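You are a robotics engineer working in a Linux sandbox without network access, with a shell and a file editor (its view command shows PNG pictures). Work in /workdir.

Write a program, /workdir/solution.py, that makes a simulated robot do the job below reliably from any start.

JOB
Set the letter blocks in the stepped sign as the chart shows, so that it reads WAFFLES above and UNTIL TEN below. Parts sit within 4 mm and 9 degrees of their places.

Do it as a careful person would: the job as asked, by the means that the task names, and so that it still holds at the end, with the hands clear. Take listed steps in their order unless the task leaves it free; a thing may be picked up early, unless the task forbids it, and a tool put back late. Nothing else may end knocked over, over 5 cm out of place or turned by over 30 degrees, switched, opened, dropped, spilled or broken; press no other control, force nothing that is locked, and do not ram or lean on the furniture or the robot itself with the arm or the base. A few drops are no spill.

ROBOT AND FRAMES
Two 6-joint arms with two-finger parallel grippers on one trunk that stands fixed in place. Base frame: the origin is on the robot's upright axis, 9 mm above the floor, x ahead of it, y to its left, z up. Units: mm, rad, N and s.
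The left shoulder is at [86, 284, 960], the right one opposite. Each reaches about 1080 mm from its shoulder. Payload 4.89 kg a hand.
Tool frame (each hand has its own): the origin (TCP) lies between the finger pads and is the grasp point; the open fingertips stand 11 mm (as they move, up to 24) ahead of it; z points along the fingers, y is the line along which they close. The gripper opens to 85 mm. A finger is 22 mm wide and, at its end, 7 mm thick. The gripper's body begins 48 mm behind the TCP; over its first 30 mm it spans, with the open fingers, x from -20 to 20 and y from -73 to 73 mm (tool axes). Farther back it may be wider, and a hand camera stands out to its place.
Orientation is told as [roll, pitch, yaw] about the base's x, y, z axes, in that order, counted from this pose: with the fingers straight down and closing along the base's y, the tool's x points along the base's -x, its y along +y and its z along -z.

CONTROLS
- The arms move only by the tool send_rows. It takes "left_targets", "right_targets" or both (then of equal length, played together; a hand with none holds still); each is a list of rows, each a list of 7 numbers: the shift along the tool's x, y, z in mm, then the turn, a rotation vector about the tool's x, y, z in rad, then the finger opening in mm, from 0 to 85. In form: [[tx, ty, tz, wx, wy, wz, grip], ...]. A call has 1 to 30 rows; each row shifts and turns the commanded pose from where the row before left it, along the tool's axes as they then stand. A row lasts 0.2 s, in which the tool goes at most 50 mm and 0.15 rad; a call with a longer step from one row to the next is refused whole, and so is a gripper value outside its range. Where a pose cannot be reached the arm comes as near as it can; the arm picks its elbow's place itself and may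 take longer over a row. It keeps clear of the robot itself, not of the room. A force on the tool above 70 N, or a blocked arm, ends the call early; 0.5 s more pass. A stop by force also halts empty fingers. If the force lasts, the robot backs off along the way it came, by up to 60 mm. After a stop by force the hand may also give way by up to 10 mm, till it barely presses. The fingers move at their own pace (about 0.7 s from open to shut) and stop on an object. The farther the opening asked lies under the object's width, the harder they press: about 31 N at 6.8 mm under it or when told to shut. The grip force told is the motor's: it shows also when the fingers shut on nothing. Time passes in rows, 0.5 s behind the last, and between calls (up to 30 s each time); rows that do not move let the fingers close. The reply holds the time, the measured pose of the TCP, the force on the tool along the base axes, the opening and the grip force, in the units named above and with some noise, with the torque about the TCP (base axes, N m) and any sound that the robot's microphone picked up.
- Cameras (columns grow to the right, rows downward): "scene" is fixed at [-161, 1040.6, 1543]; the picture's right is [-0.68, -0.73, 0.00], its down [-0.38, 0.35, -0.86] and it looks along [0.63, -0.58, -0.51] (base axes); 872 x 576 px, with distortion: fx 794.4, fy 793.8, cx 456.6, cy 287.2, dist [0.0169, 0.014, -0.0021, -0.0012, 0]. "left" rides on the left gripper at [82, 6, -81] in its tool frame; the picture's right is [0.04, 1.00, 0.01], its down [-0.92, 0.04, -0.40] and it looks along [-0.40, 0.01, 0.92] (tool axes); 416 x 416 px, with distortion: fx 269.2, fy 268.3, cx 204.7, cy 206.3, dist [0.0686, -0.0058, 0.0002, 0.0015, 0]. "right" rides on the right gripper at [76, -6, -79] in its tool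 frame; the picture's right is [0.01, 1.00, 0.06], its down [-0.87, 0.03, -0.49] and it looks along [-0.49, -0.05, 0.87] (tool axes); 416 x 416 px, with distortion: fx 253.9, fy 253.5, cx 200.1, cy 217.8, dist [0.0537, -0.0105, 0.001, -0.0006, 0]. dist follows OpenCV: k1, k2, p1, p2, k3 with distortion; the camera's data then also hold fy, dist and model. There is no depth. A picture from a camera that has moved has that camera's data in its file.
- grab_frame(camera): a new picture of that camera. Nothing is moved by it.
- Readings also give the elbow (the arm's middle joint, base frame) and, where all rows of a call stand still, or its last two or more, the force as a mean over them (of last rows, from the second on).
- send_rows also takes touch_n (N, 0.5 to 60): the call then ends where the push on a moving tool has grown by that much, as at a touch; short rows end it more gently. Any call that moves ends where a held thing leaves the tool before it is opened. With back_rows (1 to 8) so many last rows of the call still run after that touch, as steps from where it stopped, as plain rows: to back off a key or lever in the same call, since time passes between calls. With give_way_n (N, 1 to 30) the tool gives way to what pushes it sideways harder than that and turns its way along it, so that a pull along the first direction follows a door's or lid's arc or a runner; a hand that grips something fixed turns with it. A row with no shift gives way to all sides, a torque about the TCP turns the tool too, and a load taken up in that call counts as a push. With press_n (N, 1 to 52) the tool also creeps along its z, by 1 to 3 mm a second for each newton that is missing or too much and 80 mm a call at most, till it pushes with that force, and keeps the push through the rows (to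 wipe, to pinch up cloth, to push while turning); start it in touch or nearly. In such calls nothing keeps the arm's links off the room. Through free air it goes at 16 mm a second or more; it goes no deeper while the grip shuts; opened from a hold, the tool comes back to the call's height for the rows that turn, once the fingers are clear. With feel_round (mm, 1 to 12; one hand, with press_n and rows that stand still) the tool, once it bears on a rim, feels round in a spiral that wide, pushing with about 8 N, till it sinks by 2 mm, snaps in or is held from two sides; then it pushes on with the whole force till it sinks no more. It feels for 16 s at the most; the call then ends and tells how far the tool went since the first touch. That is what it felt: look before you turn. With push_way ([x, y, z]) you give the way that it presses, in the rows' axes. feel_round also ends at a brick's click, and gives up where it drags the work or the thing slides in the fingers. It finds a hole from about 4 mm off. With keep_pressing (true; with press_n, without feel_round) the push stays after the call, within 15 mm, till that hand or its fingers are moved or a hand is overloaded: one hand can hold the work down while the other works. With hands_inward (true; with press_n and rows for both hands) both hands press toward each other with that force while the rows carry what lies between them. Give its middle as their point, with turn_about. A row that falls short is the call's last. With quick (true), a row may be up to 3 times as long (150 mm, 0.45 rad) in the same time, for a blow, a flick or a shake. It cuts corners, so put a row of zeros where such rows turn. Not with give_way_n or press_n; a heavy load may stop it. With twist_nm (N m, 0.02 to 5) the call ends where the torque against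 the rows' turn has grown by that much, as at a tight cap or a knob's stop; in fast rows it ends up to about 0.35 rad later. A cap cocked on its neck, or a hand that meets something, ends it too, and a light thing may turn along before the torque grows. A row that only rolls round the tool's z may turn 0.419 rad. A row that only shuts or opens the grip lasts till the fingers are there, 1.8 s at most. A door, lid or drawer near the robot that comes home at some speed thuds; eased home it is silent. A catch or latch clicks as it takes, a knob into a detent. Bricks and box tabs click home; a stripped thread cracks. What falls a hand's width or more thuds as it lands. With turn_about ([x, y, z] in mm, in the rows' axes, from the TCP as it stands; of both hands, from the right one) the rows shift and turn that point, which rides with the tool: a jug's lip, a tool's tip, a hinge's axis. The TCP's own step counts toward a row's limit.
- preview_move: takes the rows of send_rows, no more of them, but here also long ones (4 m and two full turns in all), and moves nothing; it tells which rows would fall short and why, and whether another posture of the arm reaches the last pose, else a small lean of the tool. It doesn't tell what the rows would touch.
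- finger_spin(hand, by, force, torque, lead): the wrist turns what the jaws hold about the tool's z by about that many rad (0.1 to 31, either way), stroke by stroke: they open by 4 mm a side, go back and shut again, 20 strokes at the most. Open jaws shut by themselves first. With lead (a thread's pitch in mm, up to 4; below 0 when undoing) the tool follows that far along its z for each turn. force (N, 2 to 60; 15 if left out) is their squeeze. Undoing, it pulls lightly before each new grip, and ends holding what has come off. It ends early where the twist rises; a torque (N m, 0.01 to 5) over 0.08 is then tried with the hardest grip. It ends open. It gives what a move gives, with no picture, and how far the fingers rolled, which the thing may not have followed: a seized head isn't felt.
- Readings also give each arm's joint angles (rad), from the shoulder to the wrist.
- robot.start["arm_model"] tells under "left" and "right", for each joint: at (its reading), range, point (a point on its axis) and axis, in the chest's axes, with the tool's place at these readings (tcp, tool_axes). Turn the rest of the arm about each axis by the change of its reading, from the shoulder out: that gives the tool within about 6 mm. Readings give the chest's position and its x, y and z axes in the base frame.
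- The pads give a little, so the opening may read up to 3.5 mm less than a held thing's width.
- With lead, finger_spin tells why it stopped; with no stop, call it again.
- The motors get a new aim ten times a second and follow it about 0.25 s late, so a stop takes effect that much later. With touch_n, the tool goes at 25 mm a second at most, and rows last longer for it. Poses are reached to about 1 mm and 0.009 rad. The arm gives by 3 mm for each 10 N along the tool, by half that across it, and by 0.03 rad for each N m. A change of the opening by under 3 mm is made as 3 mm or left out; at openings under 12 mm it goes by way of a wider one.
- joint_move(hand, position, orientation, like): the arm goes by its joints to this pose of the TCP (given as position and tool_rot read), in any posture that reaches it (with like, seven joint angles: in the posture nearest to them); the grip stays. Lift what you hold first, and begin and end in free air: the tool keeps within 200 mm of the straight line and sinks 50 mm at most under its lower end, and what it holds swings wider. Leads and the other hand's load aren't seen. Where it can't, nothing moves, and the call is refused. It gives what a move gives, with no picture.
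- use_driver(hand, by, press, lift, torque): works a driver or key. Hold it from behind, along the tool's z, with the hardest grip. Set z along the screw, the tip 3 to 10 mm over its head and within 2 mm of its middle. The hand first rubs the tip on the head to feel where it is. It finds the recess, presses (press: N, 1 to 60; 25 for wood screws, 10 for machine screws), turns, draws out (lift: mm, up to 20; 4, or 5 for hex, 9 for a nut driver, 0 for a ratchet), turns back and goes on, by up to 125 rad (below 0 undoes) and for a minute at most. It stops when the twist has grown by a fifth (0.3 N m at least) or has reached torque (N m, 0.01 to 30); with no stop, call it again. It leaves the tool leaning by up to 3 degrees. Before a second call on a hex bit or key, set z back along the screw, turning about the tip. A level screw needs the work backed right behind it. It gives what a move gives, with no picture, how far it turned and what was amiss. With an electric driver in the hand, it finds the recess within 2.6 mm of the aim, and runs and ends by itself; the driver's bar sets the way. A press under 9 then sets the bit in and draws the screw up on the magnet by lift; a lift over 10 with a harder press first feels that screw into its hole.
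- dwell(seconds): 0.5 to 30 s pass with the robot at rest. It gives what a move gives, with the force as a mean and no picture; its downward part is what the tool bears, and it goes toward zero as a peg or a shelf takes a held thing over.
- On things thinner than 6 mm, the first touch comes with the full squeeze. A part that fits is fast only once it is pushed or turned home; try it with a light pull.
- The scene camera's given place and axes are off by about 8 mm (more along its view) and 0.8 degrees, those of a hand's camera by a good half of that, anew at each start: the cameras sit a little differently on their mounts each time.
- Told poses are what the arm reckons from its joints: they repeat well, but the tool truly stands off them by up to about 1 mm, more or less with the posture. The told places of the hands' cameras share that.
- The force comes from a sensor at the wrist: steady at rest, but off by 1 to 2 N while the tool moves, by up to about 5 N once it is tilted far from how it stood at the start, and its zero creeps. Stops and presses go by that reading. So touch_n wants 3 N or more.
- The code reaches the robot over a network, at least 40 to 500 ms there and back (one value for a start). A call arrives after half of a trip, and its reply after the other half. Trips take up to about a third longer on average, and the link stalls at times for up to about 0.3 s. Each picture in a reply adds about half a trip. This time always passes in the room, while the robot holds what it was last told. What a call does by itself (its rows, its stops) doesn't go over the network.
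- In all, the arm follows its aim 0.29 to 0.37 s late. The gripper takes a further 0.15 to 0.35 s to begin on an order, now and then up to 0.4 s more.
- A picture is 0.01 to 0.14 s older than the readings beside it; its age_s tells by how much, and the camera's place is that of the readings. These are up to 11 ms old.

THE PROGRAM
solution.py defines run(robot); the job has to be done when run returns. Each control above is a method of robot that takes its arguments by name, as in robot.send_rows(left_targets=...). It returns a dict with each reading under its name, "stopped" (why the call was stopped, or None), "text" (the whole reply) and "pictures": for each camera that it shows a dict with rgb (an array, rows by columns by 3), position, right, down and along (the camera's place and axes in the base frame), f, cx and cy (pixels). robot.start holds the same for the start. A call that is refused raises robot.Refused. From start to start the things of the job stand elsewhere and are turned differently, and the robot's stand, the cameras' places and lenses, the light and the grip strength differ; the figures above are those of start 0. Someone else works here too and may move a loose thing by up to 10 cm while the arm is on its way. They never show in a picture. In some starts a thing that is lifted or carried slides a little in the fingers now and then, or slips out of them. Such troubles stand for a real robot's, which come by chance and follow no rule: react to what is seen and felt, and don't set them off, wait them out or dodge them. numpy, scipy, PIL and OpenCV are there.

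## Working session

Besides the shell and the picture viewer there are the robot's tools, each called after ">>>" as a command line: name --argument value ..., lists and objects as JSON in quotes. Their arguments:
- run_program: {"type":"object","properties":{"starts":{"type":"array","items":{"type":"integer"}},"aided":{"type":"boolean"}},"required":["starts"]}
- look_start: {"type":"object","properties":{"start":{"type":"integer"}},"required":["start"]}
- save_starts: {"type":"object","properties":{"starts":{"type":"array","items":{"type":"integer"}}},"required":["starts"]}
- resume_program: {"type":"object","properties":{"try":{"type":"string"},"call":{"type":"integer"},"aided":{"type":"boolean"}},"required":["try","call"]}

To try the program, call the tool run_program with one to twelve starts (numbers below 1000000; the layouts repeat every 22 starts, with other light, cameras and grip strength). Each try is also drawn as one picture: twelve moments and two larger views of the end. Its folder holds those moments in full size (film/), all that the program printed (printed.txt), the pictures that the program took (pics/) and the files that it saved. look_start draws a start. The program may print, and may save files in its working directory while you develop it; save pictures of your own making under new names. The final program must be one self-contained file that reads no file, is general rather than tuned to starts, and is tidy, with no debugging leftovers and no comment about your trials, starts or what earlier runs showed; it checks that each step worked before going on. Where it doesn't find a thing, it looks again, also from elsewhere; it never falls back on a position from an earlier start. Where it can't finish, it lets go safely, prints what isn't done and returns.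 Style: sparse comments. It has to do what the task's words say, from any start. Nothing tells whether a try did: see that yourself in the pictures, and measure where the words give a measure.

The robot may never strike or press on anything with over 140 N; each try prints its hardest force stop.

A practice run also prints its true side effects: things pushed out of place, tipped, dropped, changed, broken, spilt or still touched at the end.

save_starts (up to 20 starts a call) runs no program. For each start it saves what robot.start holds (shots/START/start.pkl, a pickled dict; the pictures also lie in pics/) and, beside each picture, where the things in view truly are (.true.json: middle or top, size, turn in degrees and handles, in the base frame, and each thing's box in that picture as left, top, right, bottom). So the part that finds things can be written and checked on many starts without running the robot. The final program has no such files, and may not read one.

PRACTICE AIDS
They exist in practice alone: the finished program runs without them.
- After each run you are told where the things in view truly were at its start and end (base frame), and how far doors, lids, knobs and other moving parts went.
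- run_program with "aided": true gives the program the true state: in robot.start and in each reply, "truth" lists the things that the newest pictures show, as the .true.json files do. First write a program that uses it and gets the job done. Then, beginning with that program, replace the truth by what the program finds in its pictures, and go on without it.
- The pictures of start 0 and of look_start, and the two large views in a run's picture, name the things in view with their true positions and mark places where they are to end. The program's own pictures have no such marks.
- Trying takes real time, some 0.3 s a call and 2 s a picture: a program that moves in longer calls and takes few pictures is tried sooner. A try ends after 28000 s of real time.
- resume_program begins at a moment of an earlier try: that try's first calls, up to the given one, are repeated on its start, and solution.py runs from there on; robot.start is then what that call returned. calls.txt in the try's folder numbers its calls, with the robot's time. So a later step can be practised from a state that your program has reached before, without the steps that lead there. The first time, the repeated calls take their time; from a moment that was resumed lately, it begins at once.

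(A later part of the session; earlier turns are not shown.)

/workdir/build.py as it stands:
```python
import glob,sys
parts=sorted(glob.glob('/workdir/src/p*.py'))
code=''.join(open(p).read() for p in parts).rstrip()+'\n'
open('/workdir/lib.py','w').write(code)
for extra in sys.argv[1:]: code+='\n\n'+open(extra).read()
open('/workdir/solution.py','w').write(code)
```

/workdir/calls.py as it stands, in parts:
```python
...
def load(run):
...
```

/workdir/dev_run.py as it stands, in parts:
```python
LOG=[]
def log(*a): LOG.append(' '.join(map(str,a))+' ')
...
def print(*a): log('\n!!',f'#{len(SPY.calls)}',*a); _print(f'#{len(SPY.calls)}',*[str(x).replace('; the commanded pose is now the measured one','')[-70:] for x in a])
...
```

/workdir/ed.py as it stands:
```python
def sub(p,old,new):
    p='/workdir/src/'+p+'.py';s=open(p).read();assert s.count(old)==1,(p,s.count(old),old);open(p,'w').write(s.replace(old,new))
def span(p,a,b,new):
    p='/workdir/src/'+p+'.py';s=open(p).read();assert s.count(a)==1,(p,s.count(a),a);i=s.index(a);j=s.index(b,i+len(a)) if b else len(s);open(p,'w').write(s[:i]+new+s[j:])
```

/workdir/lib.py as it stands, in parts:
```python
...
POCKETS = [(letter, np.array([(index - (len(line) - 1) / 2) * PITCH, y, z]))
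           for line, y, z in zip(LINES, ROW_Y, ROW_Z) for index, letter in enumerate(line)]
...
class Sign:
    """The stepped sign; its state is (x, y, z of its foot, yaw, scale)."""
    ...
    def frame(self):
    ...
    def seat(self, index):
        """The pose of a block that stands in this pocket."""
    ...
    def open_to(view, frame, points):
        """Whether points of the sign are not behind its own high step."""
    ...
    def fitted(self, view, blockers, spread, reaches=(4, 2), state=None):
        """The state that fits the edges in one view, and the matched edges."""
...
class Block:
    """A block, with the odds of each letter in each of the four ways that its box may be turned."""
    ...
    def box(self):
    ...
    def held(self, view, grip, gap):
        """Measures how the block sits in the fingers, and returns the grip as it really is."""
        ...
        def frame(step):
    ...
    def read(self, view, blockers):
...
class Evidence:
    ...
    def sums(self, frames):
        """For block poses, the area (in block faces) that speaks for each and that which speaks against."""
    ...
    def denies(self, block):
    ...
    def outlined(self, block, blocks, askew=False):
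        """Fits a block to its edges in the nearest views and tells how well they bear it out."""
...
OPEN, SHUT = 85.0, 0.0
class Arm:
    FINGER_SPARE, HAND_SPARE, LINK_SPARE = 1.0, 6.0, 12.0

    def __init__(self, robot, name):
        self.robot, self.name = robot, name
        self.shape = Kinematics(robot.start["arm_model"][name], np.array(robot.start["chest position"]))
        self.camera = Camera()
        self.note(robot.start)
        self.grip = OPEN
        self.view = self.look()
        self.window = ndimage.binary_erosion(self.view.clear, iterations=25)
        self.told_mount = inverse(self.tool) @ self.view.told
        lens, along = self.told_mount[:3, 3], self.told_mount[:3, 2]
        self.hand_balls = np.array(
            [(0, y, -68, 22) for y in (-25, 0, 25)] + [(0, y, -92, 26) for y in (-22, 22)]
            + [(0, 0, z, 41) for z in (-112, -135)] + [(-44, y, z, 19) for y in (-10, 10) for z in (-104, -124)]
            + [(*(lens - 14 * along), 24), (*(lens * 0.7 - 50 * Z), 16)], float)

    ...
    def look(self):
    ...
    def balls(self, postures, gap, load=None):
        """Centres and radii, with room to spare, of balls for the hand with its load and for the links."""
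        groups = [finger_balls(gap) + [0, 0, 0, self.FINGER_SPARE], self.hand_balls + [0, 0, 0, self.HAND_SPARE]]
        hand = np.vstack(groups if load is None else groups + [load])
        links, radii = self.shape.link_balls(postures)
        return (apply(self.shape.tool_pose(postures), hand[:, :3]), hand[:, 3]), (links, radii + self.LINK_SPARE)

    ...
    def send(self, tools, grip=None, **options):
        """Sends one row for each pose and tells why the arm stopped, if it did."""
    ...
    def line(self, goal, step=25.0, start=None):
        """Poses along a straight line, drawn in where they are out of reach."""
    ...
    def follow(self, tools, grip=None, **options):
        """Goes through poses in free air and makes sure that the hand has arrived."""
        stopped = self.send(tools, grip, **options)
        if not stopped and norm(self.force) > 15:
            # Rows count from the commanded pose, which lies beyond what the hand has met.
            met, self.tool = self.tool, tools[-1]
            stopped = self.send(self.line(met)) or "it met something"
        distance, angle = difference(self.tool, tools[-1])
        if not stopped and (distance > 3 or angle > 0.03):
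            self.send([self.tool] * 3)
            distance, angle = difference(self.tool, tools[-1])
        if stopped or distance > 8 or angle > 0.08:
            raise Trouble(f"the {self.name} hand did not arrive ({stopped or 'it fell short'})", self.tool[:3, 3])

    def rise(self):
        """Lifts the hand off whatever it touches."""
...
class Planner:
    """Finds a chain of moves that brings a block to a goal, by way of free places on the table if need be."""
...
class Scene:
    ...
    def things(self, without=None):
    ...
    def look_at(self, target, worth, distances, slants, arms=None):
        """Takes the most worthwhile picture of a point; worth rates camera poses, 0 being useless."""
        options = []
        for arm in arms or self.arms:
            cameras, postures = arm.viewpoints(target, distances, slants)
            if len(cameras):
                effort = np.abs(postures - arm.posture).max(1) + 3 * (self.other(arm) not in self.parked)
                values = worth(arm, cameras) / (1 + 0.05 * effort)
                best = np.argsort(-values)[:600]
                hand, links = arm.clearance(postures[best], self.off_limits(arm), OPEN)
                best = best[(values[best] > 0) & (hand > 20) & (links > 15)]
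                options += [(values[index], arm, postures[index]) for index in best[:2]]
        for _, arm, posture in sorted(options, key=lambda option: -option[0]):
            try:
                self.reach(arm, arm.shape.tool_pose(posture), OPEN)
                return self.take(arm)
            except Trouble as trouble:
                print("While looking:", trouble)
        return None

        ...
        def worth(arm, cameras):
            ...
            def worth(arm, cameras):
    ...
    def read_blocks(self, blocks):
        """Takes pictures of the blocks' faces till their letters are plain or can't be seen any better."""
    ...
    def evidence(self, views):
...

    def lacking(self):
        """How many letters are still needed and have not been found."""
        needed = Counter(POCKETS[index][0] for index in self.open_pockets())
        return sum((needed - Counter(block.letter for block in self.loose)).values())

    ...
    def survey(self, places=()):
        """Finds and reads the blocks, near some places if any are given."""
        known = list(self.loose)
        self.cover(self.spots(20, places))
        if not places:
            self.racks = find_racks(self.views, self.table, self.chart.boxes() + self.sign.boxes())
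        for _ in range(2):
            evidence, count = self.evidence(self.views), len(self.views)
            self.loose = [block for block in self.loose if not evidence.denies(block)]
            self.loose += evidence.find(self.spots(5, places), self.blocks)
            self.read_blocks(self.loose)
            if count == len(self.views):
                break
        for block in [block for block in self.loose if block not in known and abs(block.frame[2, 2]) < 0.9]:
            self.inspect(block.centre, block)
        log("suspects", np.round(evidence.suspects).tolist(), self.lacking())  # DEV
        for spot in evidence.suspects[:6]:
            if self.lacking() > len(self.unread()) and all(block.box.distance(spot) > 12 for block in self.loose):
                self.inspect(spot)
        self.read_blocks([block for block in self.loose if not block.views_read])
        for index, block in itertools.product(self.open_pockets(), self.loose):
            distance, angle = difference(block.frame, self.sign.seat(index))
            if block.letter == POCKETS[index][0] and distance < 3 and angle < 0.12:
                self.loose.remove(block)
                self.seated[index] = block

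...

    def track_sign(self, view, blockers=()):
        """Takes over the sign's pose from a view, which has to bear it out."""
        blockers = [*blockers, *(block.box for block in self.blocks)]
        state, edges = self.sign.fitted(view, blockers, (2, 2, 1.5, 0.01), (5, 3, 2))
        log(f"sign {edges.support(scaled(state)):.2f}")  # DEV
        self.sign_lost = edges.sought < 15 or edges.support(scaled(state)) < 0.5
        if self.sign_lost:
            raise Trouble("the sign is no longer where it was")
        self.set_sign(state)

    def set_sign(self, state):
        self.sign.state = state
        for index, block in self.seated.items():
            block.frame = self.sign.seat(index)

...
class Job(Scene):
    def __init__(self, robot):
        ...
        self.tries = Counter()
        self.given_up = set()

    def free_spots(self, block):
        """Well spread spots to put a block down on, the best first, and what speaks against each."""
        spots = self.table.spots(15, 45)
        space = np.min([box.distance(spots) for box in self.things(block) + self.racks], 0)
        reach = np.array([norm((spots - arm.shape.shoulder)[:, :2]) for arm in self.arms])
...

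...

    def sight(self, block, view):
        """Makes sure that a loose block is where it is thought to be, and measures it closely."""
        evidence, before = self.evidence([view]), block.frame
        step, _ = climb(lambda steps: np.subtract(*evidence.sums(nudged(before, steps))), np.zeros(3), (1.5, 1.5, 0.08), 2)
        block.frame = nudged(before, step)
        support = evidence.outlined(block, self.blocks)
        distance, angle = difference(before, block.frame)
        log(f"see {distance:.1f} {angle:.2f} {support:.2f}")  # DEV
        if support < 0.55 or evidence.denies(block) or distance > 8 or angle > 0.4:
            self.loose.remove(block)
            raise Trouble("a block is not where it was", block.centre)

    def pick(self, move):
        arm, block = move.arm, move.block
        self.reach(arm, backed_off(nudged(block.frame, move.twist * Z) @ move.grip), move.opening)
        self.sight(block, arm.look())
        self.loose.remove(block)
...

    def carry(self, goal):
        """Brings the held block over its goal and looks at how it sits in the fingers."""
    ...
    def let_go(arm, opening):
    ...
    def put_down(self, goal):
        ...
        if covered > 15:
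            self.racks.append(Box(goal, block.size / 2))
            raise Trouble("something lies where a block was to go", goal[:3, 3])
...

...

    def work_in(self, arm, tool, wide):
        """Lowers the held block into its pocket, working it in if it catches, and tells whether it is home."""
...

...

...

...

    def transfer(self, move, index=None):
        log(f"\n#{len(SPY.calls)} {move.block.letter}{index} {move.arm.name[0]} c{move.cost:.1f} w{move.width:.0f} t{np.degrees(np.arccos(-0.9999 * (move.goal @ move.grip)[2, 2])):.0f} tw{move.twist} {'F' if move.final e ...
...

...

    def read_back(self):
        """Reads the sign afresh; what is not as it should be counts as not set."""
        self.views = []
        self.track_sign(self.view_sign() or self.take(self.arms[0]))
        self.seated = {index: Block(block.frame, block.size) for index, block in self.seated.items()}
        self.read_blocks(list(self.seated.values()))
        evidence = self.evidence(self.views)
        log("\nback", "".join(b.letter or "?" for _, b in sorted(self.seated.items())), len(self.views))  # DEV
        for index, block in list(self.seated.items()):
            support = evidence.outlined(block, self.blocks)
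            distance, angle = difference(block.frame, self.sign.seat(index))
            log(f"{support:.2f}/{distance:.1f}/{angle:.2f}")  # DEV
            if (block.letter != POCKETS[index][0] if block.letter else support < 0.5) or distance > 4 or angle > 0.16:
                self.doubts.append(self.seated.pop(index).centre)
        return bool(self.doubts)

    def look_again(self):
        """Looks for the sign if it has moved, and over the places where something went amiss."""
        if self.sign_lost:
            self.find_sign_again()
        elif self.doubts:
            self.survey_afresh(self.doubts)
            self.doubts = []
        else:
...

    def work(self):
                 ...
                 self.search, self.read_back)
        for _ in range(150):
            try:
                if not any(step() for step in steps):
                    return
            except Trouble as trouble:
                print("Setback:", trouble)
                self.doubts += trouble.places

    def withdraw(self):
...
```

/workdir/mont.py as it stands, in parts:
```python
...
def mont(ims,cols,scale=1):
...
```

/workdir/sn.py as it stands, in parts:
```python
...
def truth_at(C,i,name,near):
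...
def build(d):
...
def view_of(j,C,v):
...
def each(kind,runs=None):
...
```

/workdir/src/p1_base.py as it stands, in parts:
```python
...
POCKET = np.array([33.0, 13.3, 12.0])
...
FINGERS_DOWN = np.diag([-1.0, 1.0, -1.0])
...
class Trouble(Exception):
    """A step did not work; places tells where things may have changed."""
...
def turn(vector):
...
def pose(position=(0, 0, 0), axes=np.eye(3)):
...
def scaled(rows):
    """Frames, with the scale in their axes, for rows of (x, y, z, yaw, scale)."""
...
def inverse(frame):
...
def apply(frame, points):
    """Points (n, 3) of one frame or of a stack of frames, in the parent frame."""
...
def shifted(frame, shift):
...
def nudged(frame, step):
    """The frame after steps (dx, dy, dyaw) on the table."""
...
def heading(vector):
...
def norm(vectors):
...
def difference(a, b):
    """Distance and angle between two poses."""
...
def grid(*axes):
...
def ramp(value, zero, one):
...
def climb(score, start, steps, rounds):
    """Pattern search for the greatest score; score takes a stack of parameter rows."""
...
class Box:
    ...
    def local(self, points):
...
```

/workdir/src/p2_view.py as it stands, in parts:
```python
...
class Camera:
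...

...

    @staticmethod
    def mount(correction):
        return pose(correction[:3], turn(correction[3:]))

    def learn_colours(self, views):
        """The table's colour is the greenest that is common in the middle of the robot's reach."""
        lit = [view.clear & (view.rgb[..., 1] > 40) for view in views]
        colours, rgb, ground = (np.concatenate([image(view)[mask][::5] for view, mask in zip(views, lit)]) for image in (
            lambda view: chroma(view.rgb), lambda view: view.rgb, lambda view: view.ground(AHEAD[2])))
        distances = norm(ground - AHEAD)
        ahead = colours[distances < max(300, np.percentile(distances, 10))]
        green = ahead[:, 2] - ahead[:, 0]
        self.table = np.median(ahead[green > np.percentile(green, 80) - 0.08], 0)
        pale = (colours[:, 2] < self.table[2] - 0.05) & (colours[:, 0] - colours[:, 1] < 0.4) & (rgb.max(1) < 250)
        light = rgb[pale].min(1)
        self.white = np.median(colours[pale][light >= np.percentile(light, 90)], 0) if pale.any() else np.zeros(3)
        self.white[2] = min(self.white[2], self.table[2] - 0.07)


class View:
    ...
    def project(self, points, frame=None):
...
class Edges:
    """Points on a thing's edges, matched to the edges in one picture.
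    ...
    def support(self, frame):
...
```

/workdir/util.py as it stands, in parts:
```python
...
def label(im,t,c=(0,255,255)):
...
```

```bash
cd /workdir && ls runs/*/calls.pkl | tr '\n' ' '; cat > t_held4.py <<'E'
from sn import *
R=[]
for r,C,d in each(['held']):
    j=build(d);v=view_of(j,C,d['view']);f=v.tool@inverse(d['grip']);b=Block(f,d['size']);t=truth_at(C,d['view'][0],'block',b.centre);A=f[:3,:3]
    e0=(f[:3,3]-t['centre'])@A
    b.held(v,d['grip'],d['view'][3]);e1=(b.centre-t['centre'])@A
    R.append((*e0,*e1))
    if max(norm(e1),norm(e0))>2.2: print(r[-3:],d['i'],'eye',b.box.local(v.eye).round(),'up',A[2].round(),'prior',e0,'new',e1,{k:t[k] for k in t if k not in('name','centre','size','box','yaw')})
R=np.array(R);print(len(R),np.percentile(abs(R),[50,90],axis=0).round(2))
E
python3 t_held4.py | cut -c1-200
```

```text
runs/011_start6/calls.pkl runs/012_start6/calls.pkl runs/013_start1/calls.pkl runs/013_start12/calls.pkl runs/013_start14/calls.pkl runs/013_start6/calls.pkl runs/015_start110/calls.pkl runs/015_start111/calls.pkl runs/015_start112/calls.pkl runs/015_start113/calls.pkl runs/015_start114/calls.pkl runs/015_start115/calls.pkl runs/015_start116/calls.pkl runs/015_start117/calls.pkl runs/015_start118/calls.pkl runs/015_start119/calls.pkl runs/015_start124/calls.pkl runs/016_start113/calls.pkl runs/016_start115/calls.pkl runs/016_start124/calls.pkl runs/019_start125/calls.pkl runs/020_start123/calls.pkl runs/020_start125/calls.pkl runs/020_start126/calls.pkl runs/020_start127/calls.pkl runs/020_start128/calls.pkl runs/020_start129/calls.pkl runs/020_start130/calls.pkl runs/020_start131/calls.pkl 123 100 eye [-128.   -1.   44.] up [0. 0. 1.] prior [ 2.8  0.1 -0.8] new [ 3.  -0.3 -0.5] {'tilt': 0, 'foot_top_z': [812.0, 859.0]}
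123 107 eye [-127.   -0.   43.] up [-0. -0.  1.] prior [ 2.4 -0.4  0.4] new [ 2.3 -0.6  0.3] {'tilt': 0, 'foot_top_z': [812.0, 859.0]}
123 116 eye [-127.   -0.   44.] up [-0. -0.  1.] prior [ 2.3 -0.4 -0.1] new [ 2.3 -0.3 -0. ] {'tilt': 0, 'foot_top_z': [794.0, 841.0]}
123 153 eye [-126.   -0.   44.] up [-0. -0.  1.] prior [ 1.9 -0.2  3. ] new [ 1.8 -0.4  3.1] {'tilt': 2, 'foot_top_z': [805.0, 853.0]}
123 161 eye [-126.   -1.   45.] up [-0.  0.  1.] prior [ 1.8 -0.7  2.7] new [ 1.4 -0.9  2.4] {'tilt': 2, 'foot_top_z': [808.0, 856.0]}
123 171 eye [-126.   -1.   45.] up [-0. -0.  1.] prior [ 1.  -0.5  2.5] new [ 0.6 -0.2  2.2] {'tilt': 2, 'foot_top_z': [795.0, 843.0]}
123 213 eye [-126.   -1.   46.] up [0. 0. 1.] prior [ 2.  -0.5  2. ] new [ 1.4 -0.5  1.4] {'tilt': 1, 'foot_top_z': [806.0, 854.0]}
123 397 eye [-123.   -1.   59.] up [-0. -0.  1.] prior [ 2.3 -0.6 -0.9] new [ 2.6 -0.3 -0.5] {'tilt': 0, 'foot_top_z': [847.0, 894.0]}
123 404 eye [-123.   -1.   59.] up [-0. -0.  1.] prior [ 2.1  0.6 -0.2] new [ 2.3  0.1 -0. ] {'tilt': 0, 'foot_top_z': [848.0, 896.0]}
123 412 eye [-122.   -1.   60.] up [ 0. -0.  1.] prior [ 2.7 -0.3 -0.7] new [ 2.5 -0.2 -0.7] {'tilt': 0, 'foot_top_z': [796.0, 843.0]}
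123 469 eye [ -0. -19. 147.] up [0. 0. 1.] prior [-0.3 -1.6  5.2] new [-0.7 -0.8  5.7] {'tilt': 0, 'foot_top_z': [791.0, 838.0]}
123 480 eye [-122.   -1.   60.] up [0. 0. 1.] prior [ 2.5 -0.4 -0.1] new [ 2.7 -0.4  0.1] {'tilt': 0, 'foot_top_z': [845.0, 892.0]}
123 487 eye [-122.   -1.   60.] up [0. 0. 1.] prior [ 2.2  0.1 -0.7] new [ 2.2  0.  -0.6] {'tilt': 0, 'foot_top_z': [848.0, 896.0]}
123 495 eye [-121.   -0.   60.] up [-0.  0.  1.] prior [ 2.6 -0.  -0.4] new [ 2.  -0.3 -0.7] {'tilt': 1, 'foot_top_z': [798.0, 846.0]}
123 696 eye [ 72.   1. 122.] up [ 0. -0.  1.] prior [-0.4 -0.1  2.8] new [-0.   0.   2.8] {'tilt': 0, 'foot_top_z': [844.0, 892.0]}
127 186 eye [-129.    1.   46.] up [ 0. -0.  1.] prior [-2.2  0.  -0.9] new [-1.9  0.3 -0.7] {'tilt': 0, 'foot_top_z': [798.0, 843.0]}
162 [[0.5 0.3 0.6 0.4 0.4 0.6]
 [1.7 0.6 1.1 1.6 0.9 1.1]]
```

```bash
cd /workdir && cat > t_back.py <<'E'
from sn import *
def tools(C,i,name):
    for c in C[i::-1]:
        if c[0]=='send' and name+'_position' in c[2]:
            r=c[2];return pose(r[name+'_position'],Rotation.from_euler('xyz',r[name+'_tool_rot']).as_matrix()@FINGERS_DOWN),r[name+'_finger_gap']
def later(j,C,d,n): return [view_of(j,C,(i,C[i][1],*tools(C,i,C[i][1]))) for i in [i for i in range(d['i'],len(C)) if C[i][0]=='grab'][:n]]
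if __name__=='__main__':
  ims=[]
  for r,C,d in each(['read_back']):
    j=build(d);V=later(j,C,d,3);sg=truth_at(C,d['i'],'sign',j.sign.state[:3]);A=j.sign.frame[:3,:3]
    err=lambda s:np.r_[(s[:3]+[0,0,31*s[4]]-sg['centre'])@A,(np.degrees(s[3])-sg['yaw']+180)%360-180]
    print(r,len(j.seated),err(j.sign.state))
    s0=j.sign.state.copy();s0[2]=j.table.height
    for v in V:
        s,e=j.sign.fitted(v,[b.box for b in j.blocks],(2,2,0.01,0.01),(5,3,2),s0);print('   ',err(s),e.sought,f'{e.support(scaled(s)):.2f}',end='')
        im=v.rgb[...,::-1].copy()
        for p in v.project(apply(scaled(s),e.points)): im[int(round(p[1])),int(round(p[0]))]=(255,0,255)
        if r[-3:] in('123','126','131'): ims.append(label(im,r[-3:]))
    for b,v in itertools.product(j.seated.values(),V): b.read(v,j.things(b))
    ev=j.evidence(V)
    print('\n   ',''.join(b.letter or '?' for _,b in sorted(j.seated.items())),' '.join(f'{ev.outlined(b,j.blocks):.2f}'[1:]+'d'*int(ev.denies(b)) for _,b in sorted(j.seated.items())))
  cv2.imwrite('tmp/m.png',mont(ims,3,1))
E
python3 t_back.py
```

```text
020_start123 15 [-0.7 -0.6  2.1  0.6]
    [-2.2  0.3 -0.2  0.5] 145 0.83    [-2.3 -2.1 -0.3  0.4] 171 0.78    [-0.5 -1.1 -0.2  0.7] 63 0.97
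    ???ILT?N????L?? .00 .92 .87 .61 .74 .77 .77 .69 .78 .79 .68 .67 .72 .74 .65
020_start125 15 [0.1 0.  0.1 0. ]
    [ 0.1  0.4 -0.2  0.1] 153 0.75    [ 1.5 -1.3 -0.2  0.1] 256 0.57    [ 0.1  0.6 -0.2  0.2] 104 0.96
    UNTILTENWAFFLES .78 .84 .78 .80 .84 .77 .77 .65 .79 .80 .80 .79 .74 .73 .71
020_start126 14 [-0.   0.1 -1.1  0.2]
    [ 0.1 -0.3 -0.3  0.2] 189 0.66    [ 0.7 -1.2 -0.3  0. ] 227 0.59    [-0.6 -0.4 -0.3 -0.1] 97 0.82
    UNILTENWAFFL?S .78 .59 .67 .71 .71 .65 .73 .61 .73 .67 .61 .65 .67 .53
020_start127 15 [-0.5 -0.5  1.5  0.4]
    [-0.5 -0.7 -0.2  0.4] 124 0.91    [-0.1 -2.7 -0.2  0.6] 240 0.56    [-0.1 -1.4 -0.2  0.5] 182 0.52
    UNTILTENWAFFLES .48 .61 .65 .72 .70 .72 .65 .61 .61 .62 .63 .65 .62 .83 .75
020_start128 15 [-0.8 -0.9 -0.7  0.4]
    [-0.9 -0.9  0.8  0.5] 140 0.80    [-0.5 -2.5  0.8  0.6] 152 0.97    [-0.2 -2.4  0.8  0.6] 215 0.61
    UNTILTENWAFFLES .96 .94 .83 .80 .82 .95 .95 .99 .75 .87 .81 .81 .82 .83 .99
020_start129 15 [ 1.4 -0.5 -2.3  0.1]
    [-0.3  0.3 -0.2  0.2] 219 0.63    [-1.9  0.7 -0.2  0.1] 110 0.93    [-0.5 -0.3 -0.2  0.2] 102 0.90
    ?NTILT?NW?FFLES .39 .60 .67 .48 .63 .72 .79 .71 .42 .49 .57 .60 .54 .59 .58
020_start130 15 [-0.3 -0.9  0.3  0.4]
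    [-0.1 -0.2 -0.5  0.3] 205 0.59    [-0.1 -0.1 -0.5 -0. ] 74 0.53    [-0.2  1.  -0.5  0.1] 75 0.93
    ???IL???WAF???? .88 .74 .77 .76 .75 .84 .77 .80 .76 .72 .76 .80 .75 .79 .92
020_start131 15 [-1.2  0.5  1.9 -0.2]
    [ 0.3 -0.   0.5  0. ] 182 0.47    [-0.3 -1.6  0.5 -0.2] 241 0.59    [-0.8 -1.7  0.5 -0.1] 185 0.55
    ?NTILTENWAFFLES .00 .57 .61 .57 .57 .62 .74 .77 .67 .65 .64 .56 .69 .65 .60
```

View /workdir/tmp/m.png

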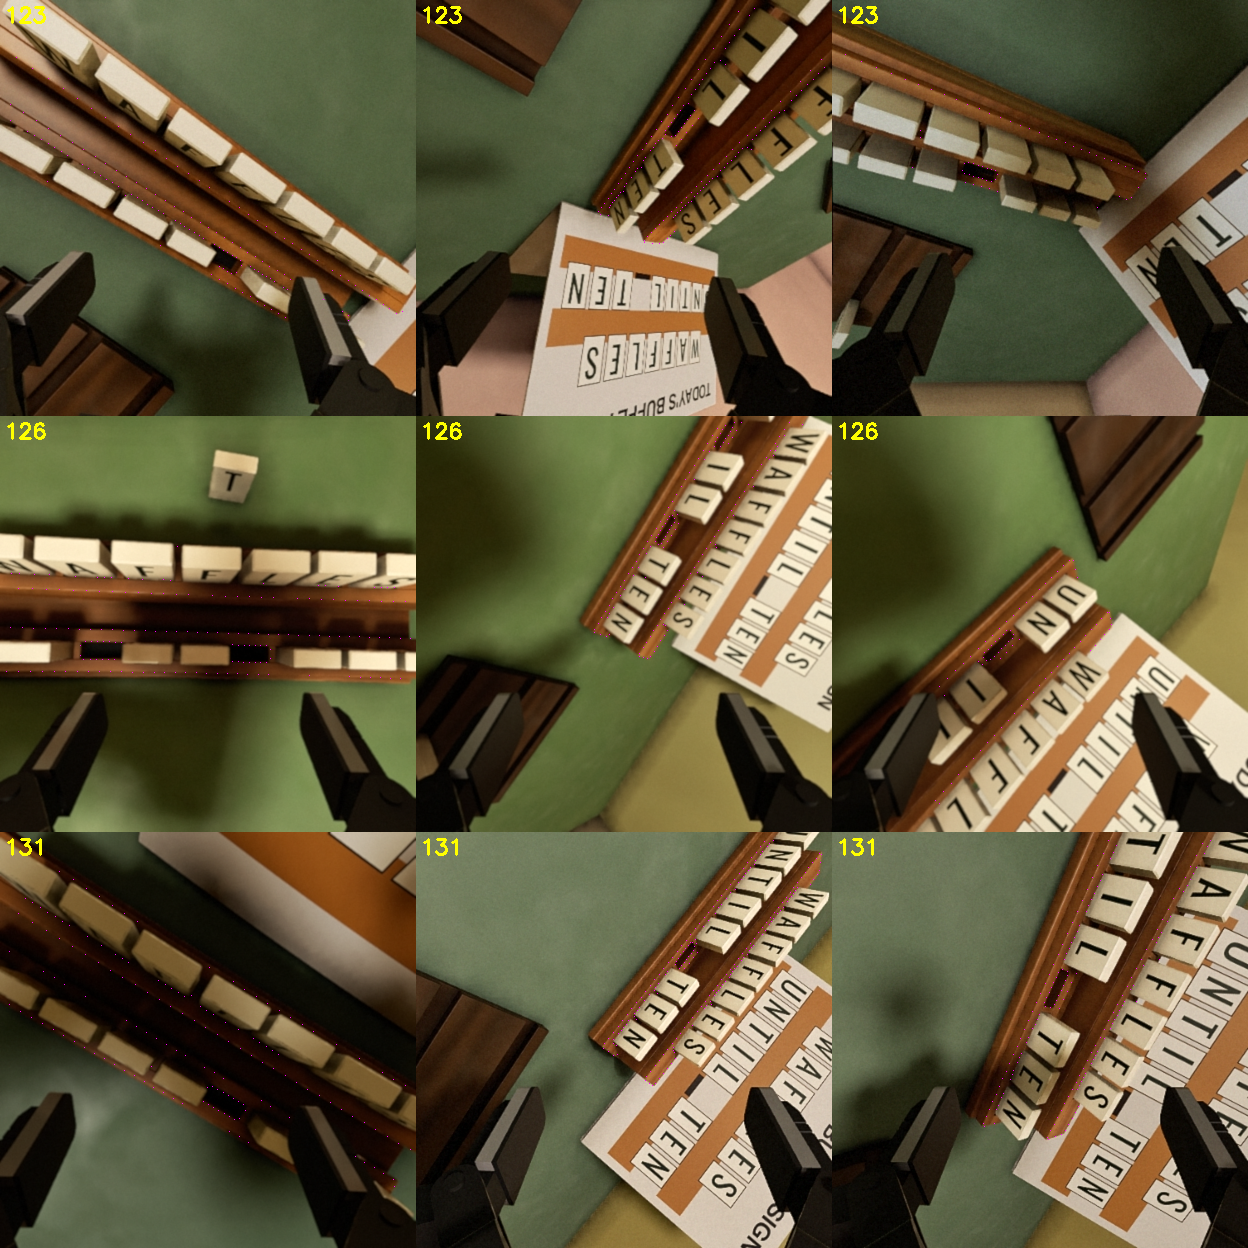

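```bash
cd /workdir && cat > t_trk.py <<'E'
from sn import *
np.set_printoptions(precision=2,suppress=True,linewidth=200)
rng=np.random.default_rng(0);R=[];W=[];E=[]
def sup(j,v,bl,s):
    f=scaled(s);out=[]
    for (p,w),fall in ((Sign.RIMS,True),(Sign.RAILS,False)):
        k=Sign.open_to(v,f,p);e=Edges(v,f,p[k],w[k],2,np.full(k.sum(),fall),bl);out+=[e.sought,e.support(f)]
    return out
for r,C,d in each(['track_sign']):
    j=build(d);v=view_of(j,C,d['view']);bl=[Box(*b) for b in d['blockers']]+[b.box for b in j.blocks]
    sg=truth_at(C,d['i']-1,'sign',j.sign.state[:3]);A=j.sign.frame[:3,:3]
    err=lambda s:np.r_[(s[:3]+[0,0,31*s[4]]-sg['centre'])@A,(np.degrees(s[3])-sg['yaw']+180)%360-180]
    s0=j.sign.state.copy();s0[2]=j.table.height
    s,e=j.sign.fitted(v,bl,(2,2,1.5,0.01),(5,3,2),s0);R.append([e.support(scaled(s))]+sup(j,v,bl,s))
    s2,_=j.sign.fitted(v,bl,(2,2,0.15,0.01),(5,3,2),s0);E.append(np.r_[err(d['out']),err(s),err(s2)])
    if R[-1][0]<0.55 or R[-1][2]<0.5 or R[-1][1]<8: print(r[-3:],d['i'],len(j.seated),np.array(R[-1]),err(s))
    a=rng.uniform(0,6.28);w=s0+np.r_[rng.uniform(15,100)*np.array([np.cos(a),np.sin(a)]),0,rng.normal()*0.05,0]
    try: s,e=j.sign.fitted(v,bl,(2,2,1.5,0.01),(5,3,2),w);W.append([e.support(scaled(s))]+sup(j,v,bl,s))
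    except Exception as x: print(x)
print(np.percentile(R,[0,2,10,50],axis=0));print(np.percentile(W,[50,90,98,100],axis=0));print(np.percentile(np.abs(E),[50,90,99],axis=0))
E
python3 t_trk.py
```

```text
123 634 11 [ 0.88  3.    0.67 49.    0.9 ] [ 0.02 -0.18  0.81  0.69]
125 288 14 [ 0.94  2.    1.   52.    0.94] [ 0.08 -0.    0.03  0.05]
127 259 11 [ 0.68 53.    0.3  62.    1.  ] [-1.5   0.37  0.82  0.77]
127 261 11 [ 0.98  2.    1.   53.    0.98] [-0.91  0.41  0.65  0.77]
128 277 14 [ 1.  4.  1. 47.  1.] [-0.83 -0.88 -0.6   0.44]
131 275 13 [ 0.78 11.    0.45 54.    0.93] [-0.42  1.37  1.97  0.02]
[[ 0.68  2.    0.3  12.    0.69]
 [ 0.77 11.76  0.64 36.76  0.76]
 [ 0.85 19.6   0.83 50.    0.81]
 [ 0.95 66.    0.99 69.    0.93]]
[[  0.31 122.     0.24  70.     0.4 ]
 [  0.52 188.2    0.48 105.     0.63]
 [  0.72 245.68   0.67 126.24   0.85]
 [  0.91 274.     0.9  142.     0.96]]
[[0.46 0.53 0.9  0.32 0.46 0.53 0.83 0.31 0.36 0.57 0.41 0.3 ]
 [1.14 0.95 1.98 0.67 1.11 0.95 1.94 0.66 0.92 1.02 0.86 0.65]
 [1.77 1.29 2.5  0.83 1.66 1.29 2.39 0.83 1.52 1.43 1.14 0.9 ]]
```

```bash
cd /workdir && cat > tmp/e1.py <<'E'
from ed import *
# blocked arm
sub('p6_arm','''    FINGER_SPARE, HAND_SPARE, LINK_SPARE = 1.0, 6.0, 12.0
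''','''    FINGER_SPARE, HAND_SPARE = 1.0, 6.0
''')
sub('p6_arm','''        self.grip = OPEN
        self.view''','''        self.grip, self.link_spare = OPEN, 12.0
        self.view''')
sub('p6_arm','self.LINK_SPARE','self.link_spare')
sub('p6_arm','''        stopped = self.send(tools, grip, **options)
        if not stopped and norm(self.force) > 15:
''','''        way = [self.tool, *tools]
        stopped = self.send(tools, grip, **options)
        if stopped and "blocked" in stopped:
            passed = np.argmin([np.dot(difference(self.tool, tool), (1, 300)) for tool in way])
            back = way[max(passed - 1, 0)::-1]
            self.send(self.line(back[0]) + back)
            self.link_spare += 15
        elif not stopped and norm(self.force) > 15:
''')
# tracking
span('p7_job','    def track_sign','    def set_sign','''    def track_sign(self, view, held=(), least=0.4):
        """Takes over the sign's pose from a view, which has to bear it out."""
        blockers = [*held, *(block.box for block in self.blocks)]
        self.sign.state[2] = self.table.height
        state, edges = self.sign.fitted(view, blockers, (2, 2, 0.2, 0.01), (5, 3, 2))
        log(f"sign {edges.support(scaled(state)):.2f}")  # DEV
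        self.sign_lost = edges.sought < 15 or edges.support(scaled(state)) < least
        if self.sign_lost:
            raise Trouble("the sign is no longer where it was")
        self.set_sign(state)

''')
sub('p7_job','''                values = worth(arm, cameras) / (1 + 0.05 * effort)
''','''                values = worth(arm, cameras) / (1 + 0.05 * effort)
                for view in self.views:
                    values *= 0.1 + 0.9 * ramp(norm(cameras[:, :3, 3] - view.eye), 0, 40)
''')
sub('p7_job','''            distance, angle = difference(block.frame, self.sign.seat(index))
            if block.letter == POCKETS[index][0] and distance < 3 and angle < 0.12:
''','''            if self.sits_in(block, index):
''')
sub('p7_job','''    def lacking(self):''','''    def sits_in(self, block, index):
        distance, angle = difference(block.frame, self.sign.seat(index))
        return block.letter == POCKETS[index][0] and distance < 5 and angle < 0.2

    def lacking(self):''')
span('p8_set','    def sight','    def pick','''    def sight(self, block, view):
        """Makes sure that a loose block is where it is thought to be, and measures it closely."""
        evidence, before = self.evidence([view]), block.frame
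        step, _ = climb(lambda steps: np.subtract(*evidence.sums(nudged(before, steps))), np.zeros(3), (1.5, 1.5, 0.08), 2)
        fits = []
        for start in (before, nudged(before, step)):
            block.frame = start
            fits.append((evidence.outlined(block, self.blocks), block.frame))
        support, block.frame = max(fits, key=lambda fit: fit[0])
        distance, angle = difference(before, block.frame)
        log(f"see {distance:.1f} {angle:.2f} {support:.2f}")  # DEV
        if support < (0.75 if evidence.denies(block) else 0.55) or distance > 8 or angle > 0.4:
            self.loose.remove(block)
            raise Trouble("a block is not where it was", block.centre)

''')
sub('p8_set','''        self.given_up = set()
''','''        self.given_up = set()
        self.shunned = []
''')
sub('p8_set','self.things(block) + self.racks], 0)','self.things(block) + self.racks + self.shunned], 0)')
sub('p8_set','self.racks.append(Box(goal','self.shunned.append(Box(goal')
span('p8_set','    def work_in','    def transfer','''    @staticmethod
    def work_in(arm, home, wide):
        """Lowers the held block into its pocket, trying all round if it lands on the rim; tells whether it is home."""
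        shifts = grid(np.arange(-3, 4) * 1.5, np.arange(-2, 3) * 1.1, [0])
        unlikely = norm(shifts / (1.5 + 2 * norm(home[:2, 2]), 1, 1))
        order = np.argsort(unlikely)[:25 if wide else 11]
        for shift in shifts[order] @ turn((heading(home[:3, 1]) + np.pi / 2) * Z).T:
            height = (arm.tool - home)[2, 3]
            above = shifted(home, shift + (height + 3 * shift.any()) * Z)
            lift = [shifted(arm.tool, 3 * Z)] * 2 + [above] * 2 if shift.any() else []
            arm.send(lift + arm.line(shifted(home, shift - 2 * Z), 1.5, above), touch_n=10)
            log(f"in {(arm.tool - home)[2, 3]:.1f}")  # DEV
            if 2 < (arm.tool - home)[2, 3] < POCKET[2] + 3 and arm.holds:
                arm.send([arm.tool] * 6, press_n=10, push_way=(-home[2, :3]).tolist())
                log(f"P {(arm.tool - home)[2, 3]:.1f}")  # DEV
        return False

''')
E
echo
```

```text
(no output)
```

```bash
cd /workdir && python3 - <<'E'
s=open('tmp/e1.py').read();s=s[:s.index("span('p8_set','    def work_in'")]
exec(s)
span('p8_set','    def work_in','    def transfer','''    @staticmethod
    def work_in(arm, home):
        """Lowers the held block into its pocket, trying all round if it lands on the rim; tells whether it is in."""
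        def height():
            return (arm.tool - home)[2, 3]

        shifts = grid(np.arange(-3, 4) * 1.5, np.arange(-2, 3) * 1.1)
        shifts = shifts[np.argsort(norm(shifts / (1.5 + 2 * norm(home[:2, 2]), 1)))[:17]]
        top, lift = height(), []
        for shift in shifts @ np.array([np.cross(Z, home[:3, 1]), home[:3, 1]]):
            above = shifted(home, shift + top * Z)
            arm.send(lift + [above] + arm.line(shifted(home, shift - 2 * Z), 1.5, above), touch_n=10)
            log(f"in {height():.1f}")  # DEV
            if not (arm.holds and -5 < height() - POCKET[2] < 6):
                break
            top = max(height(), POCKET[2]) + 3
            lift = [shifted(arm.tool, (top - height()) * Z)] * 2
        if arm.holds and 2.5 < height() < POCKET[2] - 5:
            arm.send([arm.tool] * 8, press_n=9, push_way=(-home[2, :3]).tolist())
            log(f"PRESSED {height():.1f}")  # DEV
        return height() < POCKET[2] - 5

    def insert(self, index):
        arm, block = self.move.arm, self.move.block
        for _ in range(2):
            self.track_sign(self.carry(self.sign.seat(index)), [block.box], 0.55)
            above = shifted(self.sign.seat(index) @ self.move.grip, (POCKET[2] + 7) * Z)
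            arm.follow(arm.line(above, 5, shifted(above, (arm.tool - above)[2, 3] * Z)), touch_n=6)
            self.track_sign(arm.look(), [Box(arm.tool @ inverse(self.move.grip), block.size / 2)], 0.55)
            if self.work_in(arm, self.sign.seat(index) @ self.move.grip):
                break
            arm.rise()
        else:
            raise Trouble("a block would not go into its pocket", arm.tool[:3, 3])
        self.let_go(arm, self.move.width + Planner.PLAY)
        block.frame = self.sign.seat(index)
        support = self.evidence([arm.look()]).outlined(block, self.blocks)
        log(f"ok {support:.2f}")  # DEV
        block.frame = self.sign.seat(index)
        if support < 0.4:
            self.loose.append(Block(block.frame, block.size))
            raise Trouble("a block did not stay in its pocket", block.centre)
        self.seated[index] = block

''')
span('p8_set','    def read_back','    def look_again','''    def read_back(self):
        """Reads the sign afresh; what is plainly not as it should be counts as not set."""
        self.tries["reading"] += 1
        if self.tries["reading"] > 3:
            return False
        self.views = []
        self.seated = {index: Block(self.sign.seat(index), block.size) for index, block in self.seated.items()}
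        self.read_blocks(list(self.seated.values()))
        evidence = self.evidence(self.views)
        supports = {index: evidence.outlined(block, self.blocks) for index, block in self.seated.items()}
        wrong = [index for index, block in self.seated.items()
                 if (not self.sits_in(block, index) if block.letter else 0 < supports[index] < 0.4)]
        log("\\nback", "".join(b.letter or "?" for _, b in sorted(self.seated.items())), len(self.views), wrong, f"{min(supports.values(), default=0):.2f}", np.max([difference(b.frame, self.sign.seat(i)) for i, b in self.seated.items()], 0))  # DEV
        if len(wrong) > 3 and self.tries["reading"] == 1:
            self.sign_lost = True
            return True
        for index in wrong:
            self.loose.append(self.seated.pop(index))
            self.doubts.append(self.loose[-1].centre)
        return bool(wrong)

''')
sub('p8_set','''        for _ in range(150):
            try:
                if not any(step() for step in steps):
                    return
            except Trouble as trouble:
                print("Setback:", trouble)
                self.doubts += trouble.places
''','''        setbacks = 0
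        for _ in range(150):
            try:
                if setbacks > 7 or not any(step() for step in steps):
                    return
                setbacks = 0
            except Trouble as trouble:
                print("Setback:", trouble)
                self.doubts += trouble.places
                setbacks += 1
''')
E
python3 build.py dev_spy.py dev_run.py && python3 t_sight.py | grep -v "True new.*True" | cut -c1-150 | tail -8; grep -o "stopped in[^\"]*" runs/020_start12[13]/calls.txt | sed 's/[0-9]\+/N/g' | sort | uniq -c | head; python3 - <<'E'
import pickle,collections,re
c=collections.Counter()
for r in ('020_start123','020_start126','020_start127'):
    st,C=pickle.load(open(f'/workdir/runs/{r}/calls.pkl','rb'))
    for k in C:
        if k[2].get('stopped'): c[re.sub(r'[0-9.]+','N',k[2]['stopped'])]+=1
for k,v in c.items(): print(v,k)
E
```

```text
126 241 eye [  -6. -120.  150.] 150 prior [-0.8 -1.2 -0.9] old [-0.1  0.5 -0.9] None new [-0.1  0.5 -0.9] True
126 249 eye [  -5. -121.  149.] 149 prior [-0.7 -1.1 -0.9] old [ 0.1 -0.1 -0.9] None new [ 0.1 -0.2 -0.9] True
126 257 eye [  -5. -120.  149.] 149 prior [-0.7 -1.2 -0.9] old [-0.1  0.  -0.9] None new [-0.1  0.  -0.9] True
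126 265 eye [  -5. -121.  149.] 149 prior [-0.7 -1.2 -0.9] old [ 0.2  0.3 -0.9] None new [ 0.2  0.3 -0.9] True
126 273 eye [  -5. -121.  150.] 150 prior [-0.7 -1.  -0.9] old [ 0.  -0.  -0.9] None new [ 0.1 -0.2 -0.9] True
127 175 eye [-167.   -0.  105.] 105 prior [-0.1 -1.2 -0.7] old [-1.8  3.7 -0.7] None new [-2.  -0.8 -0.7] True
195 [[0.6 0.5 0.3 0.5 0.3 0.3 0.5 0.3 0.3]
 [1.5 1.2 1.  1.6 0.9 1.  1.3 0.9 1. ]]
28 stopped in row N (left hand): the force on the tool changed by as much as was asked; the commanded pose now lies on the row's line, as far along as the tool got
8 stopped in row N (right hand): the force on the tool changed by as much as was asked; the commanded pose now lies on the row's line, as far along as the tool got
3 stopped in row N (left hand): the held thing left the tool; the commanded pose is now the measured one
1 stopped in row N (right hand): the held thing left the tool; the commanded pose is now the measured one
```

```bash
cd /workdir && python3 build.py dev_spy.py dev_run.py && grep -c "link_spare" solution.py && grep -n "def work_in\|def read_back\|setbacks > 7\|least=0.4" solution.py && python3 -c "import solution"
```

```text
3
1588:    def track_sign(self, view, held=(), least=0.4):
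1721:    def work_in(arm, home):
1824:    def read_back(self):
1867:                if setbacks > 7 or not any(step() for step in steps):
```

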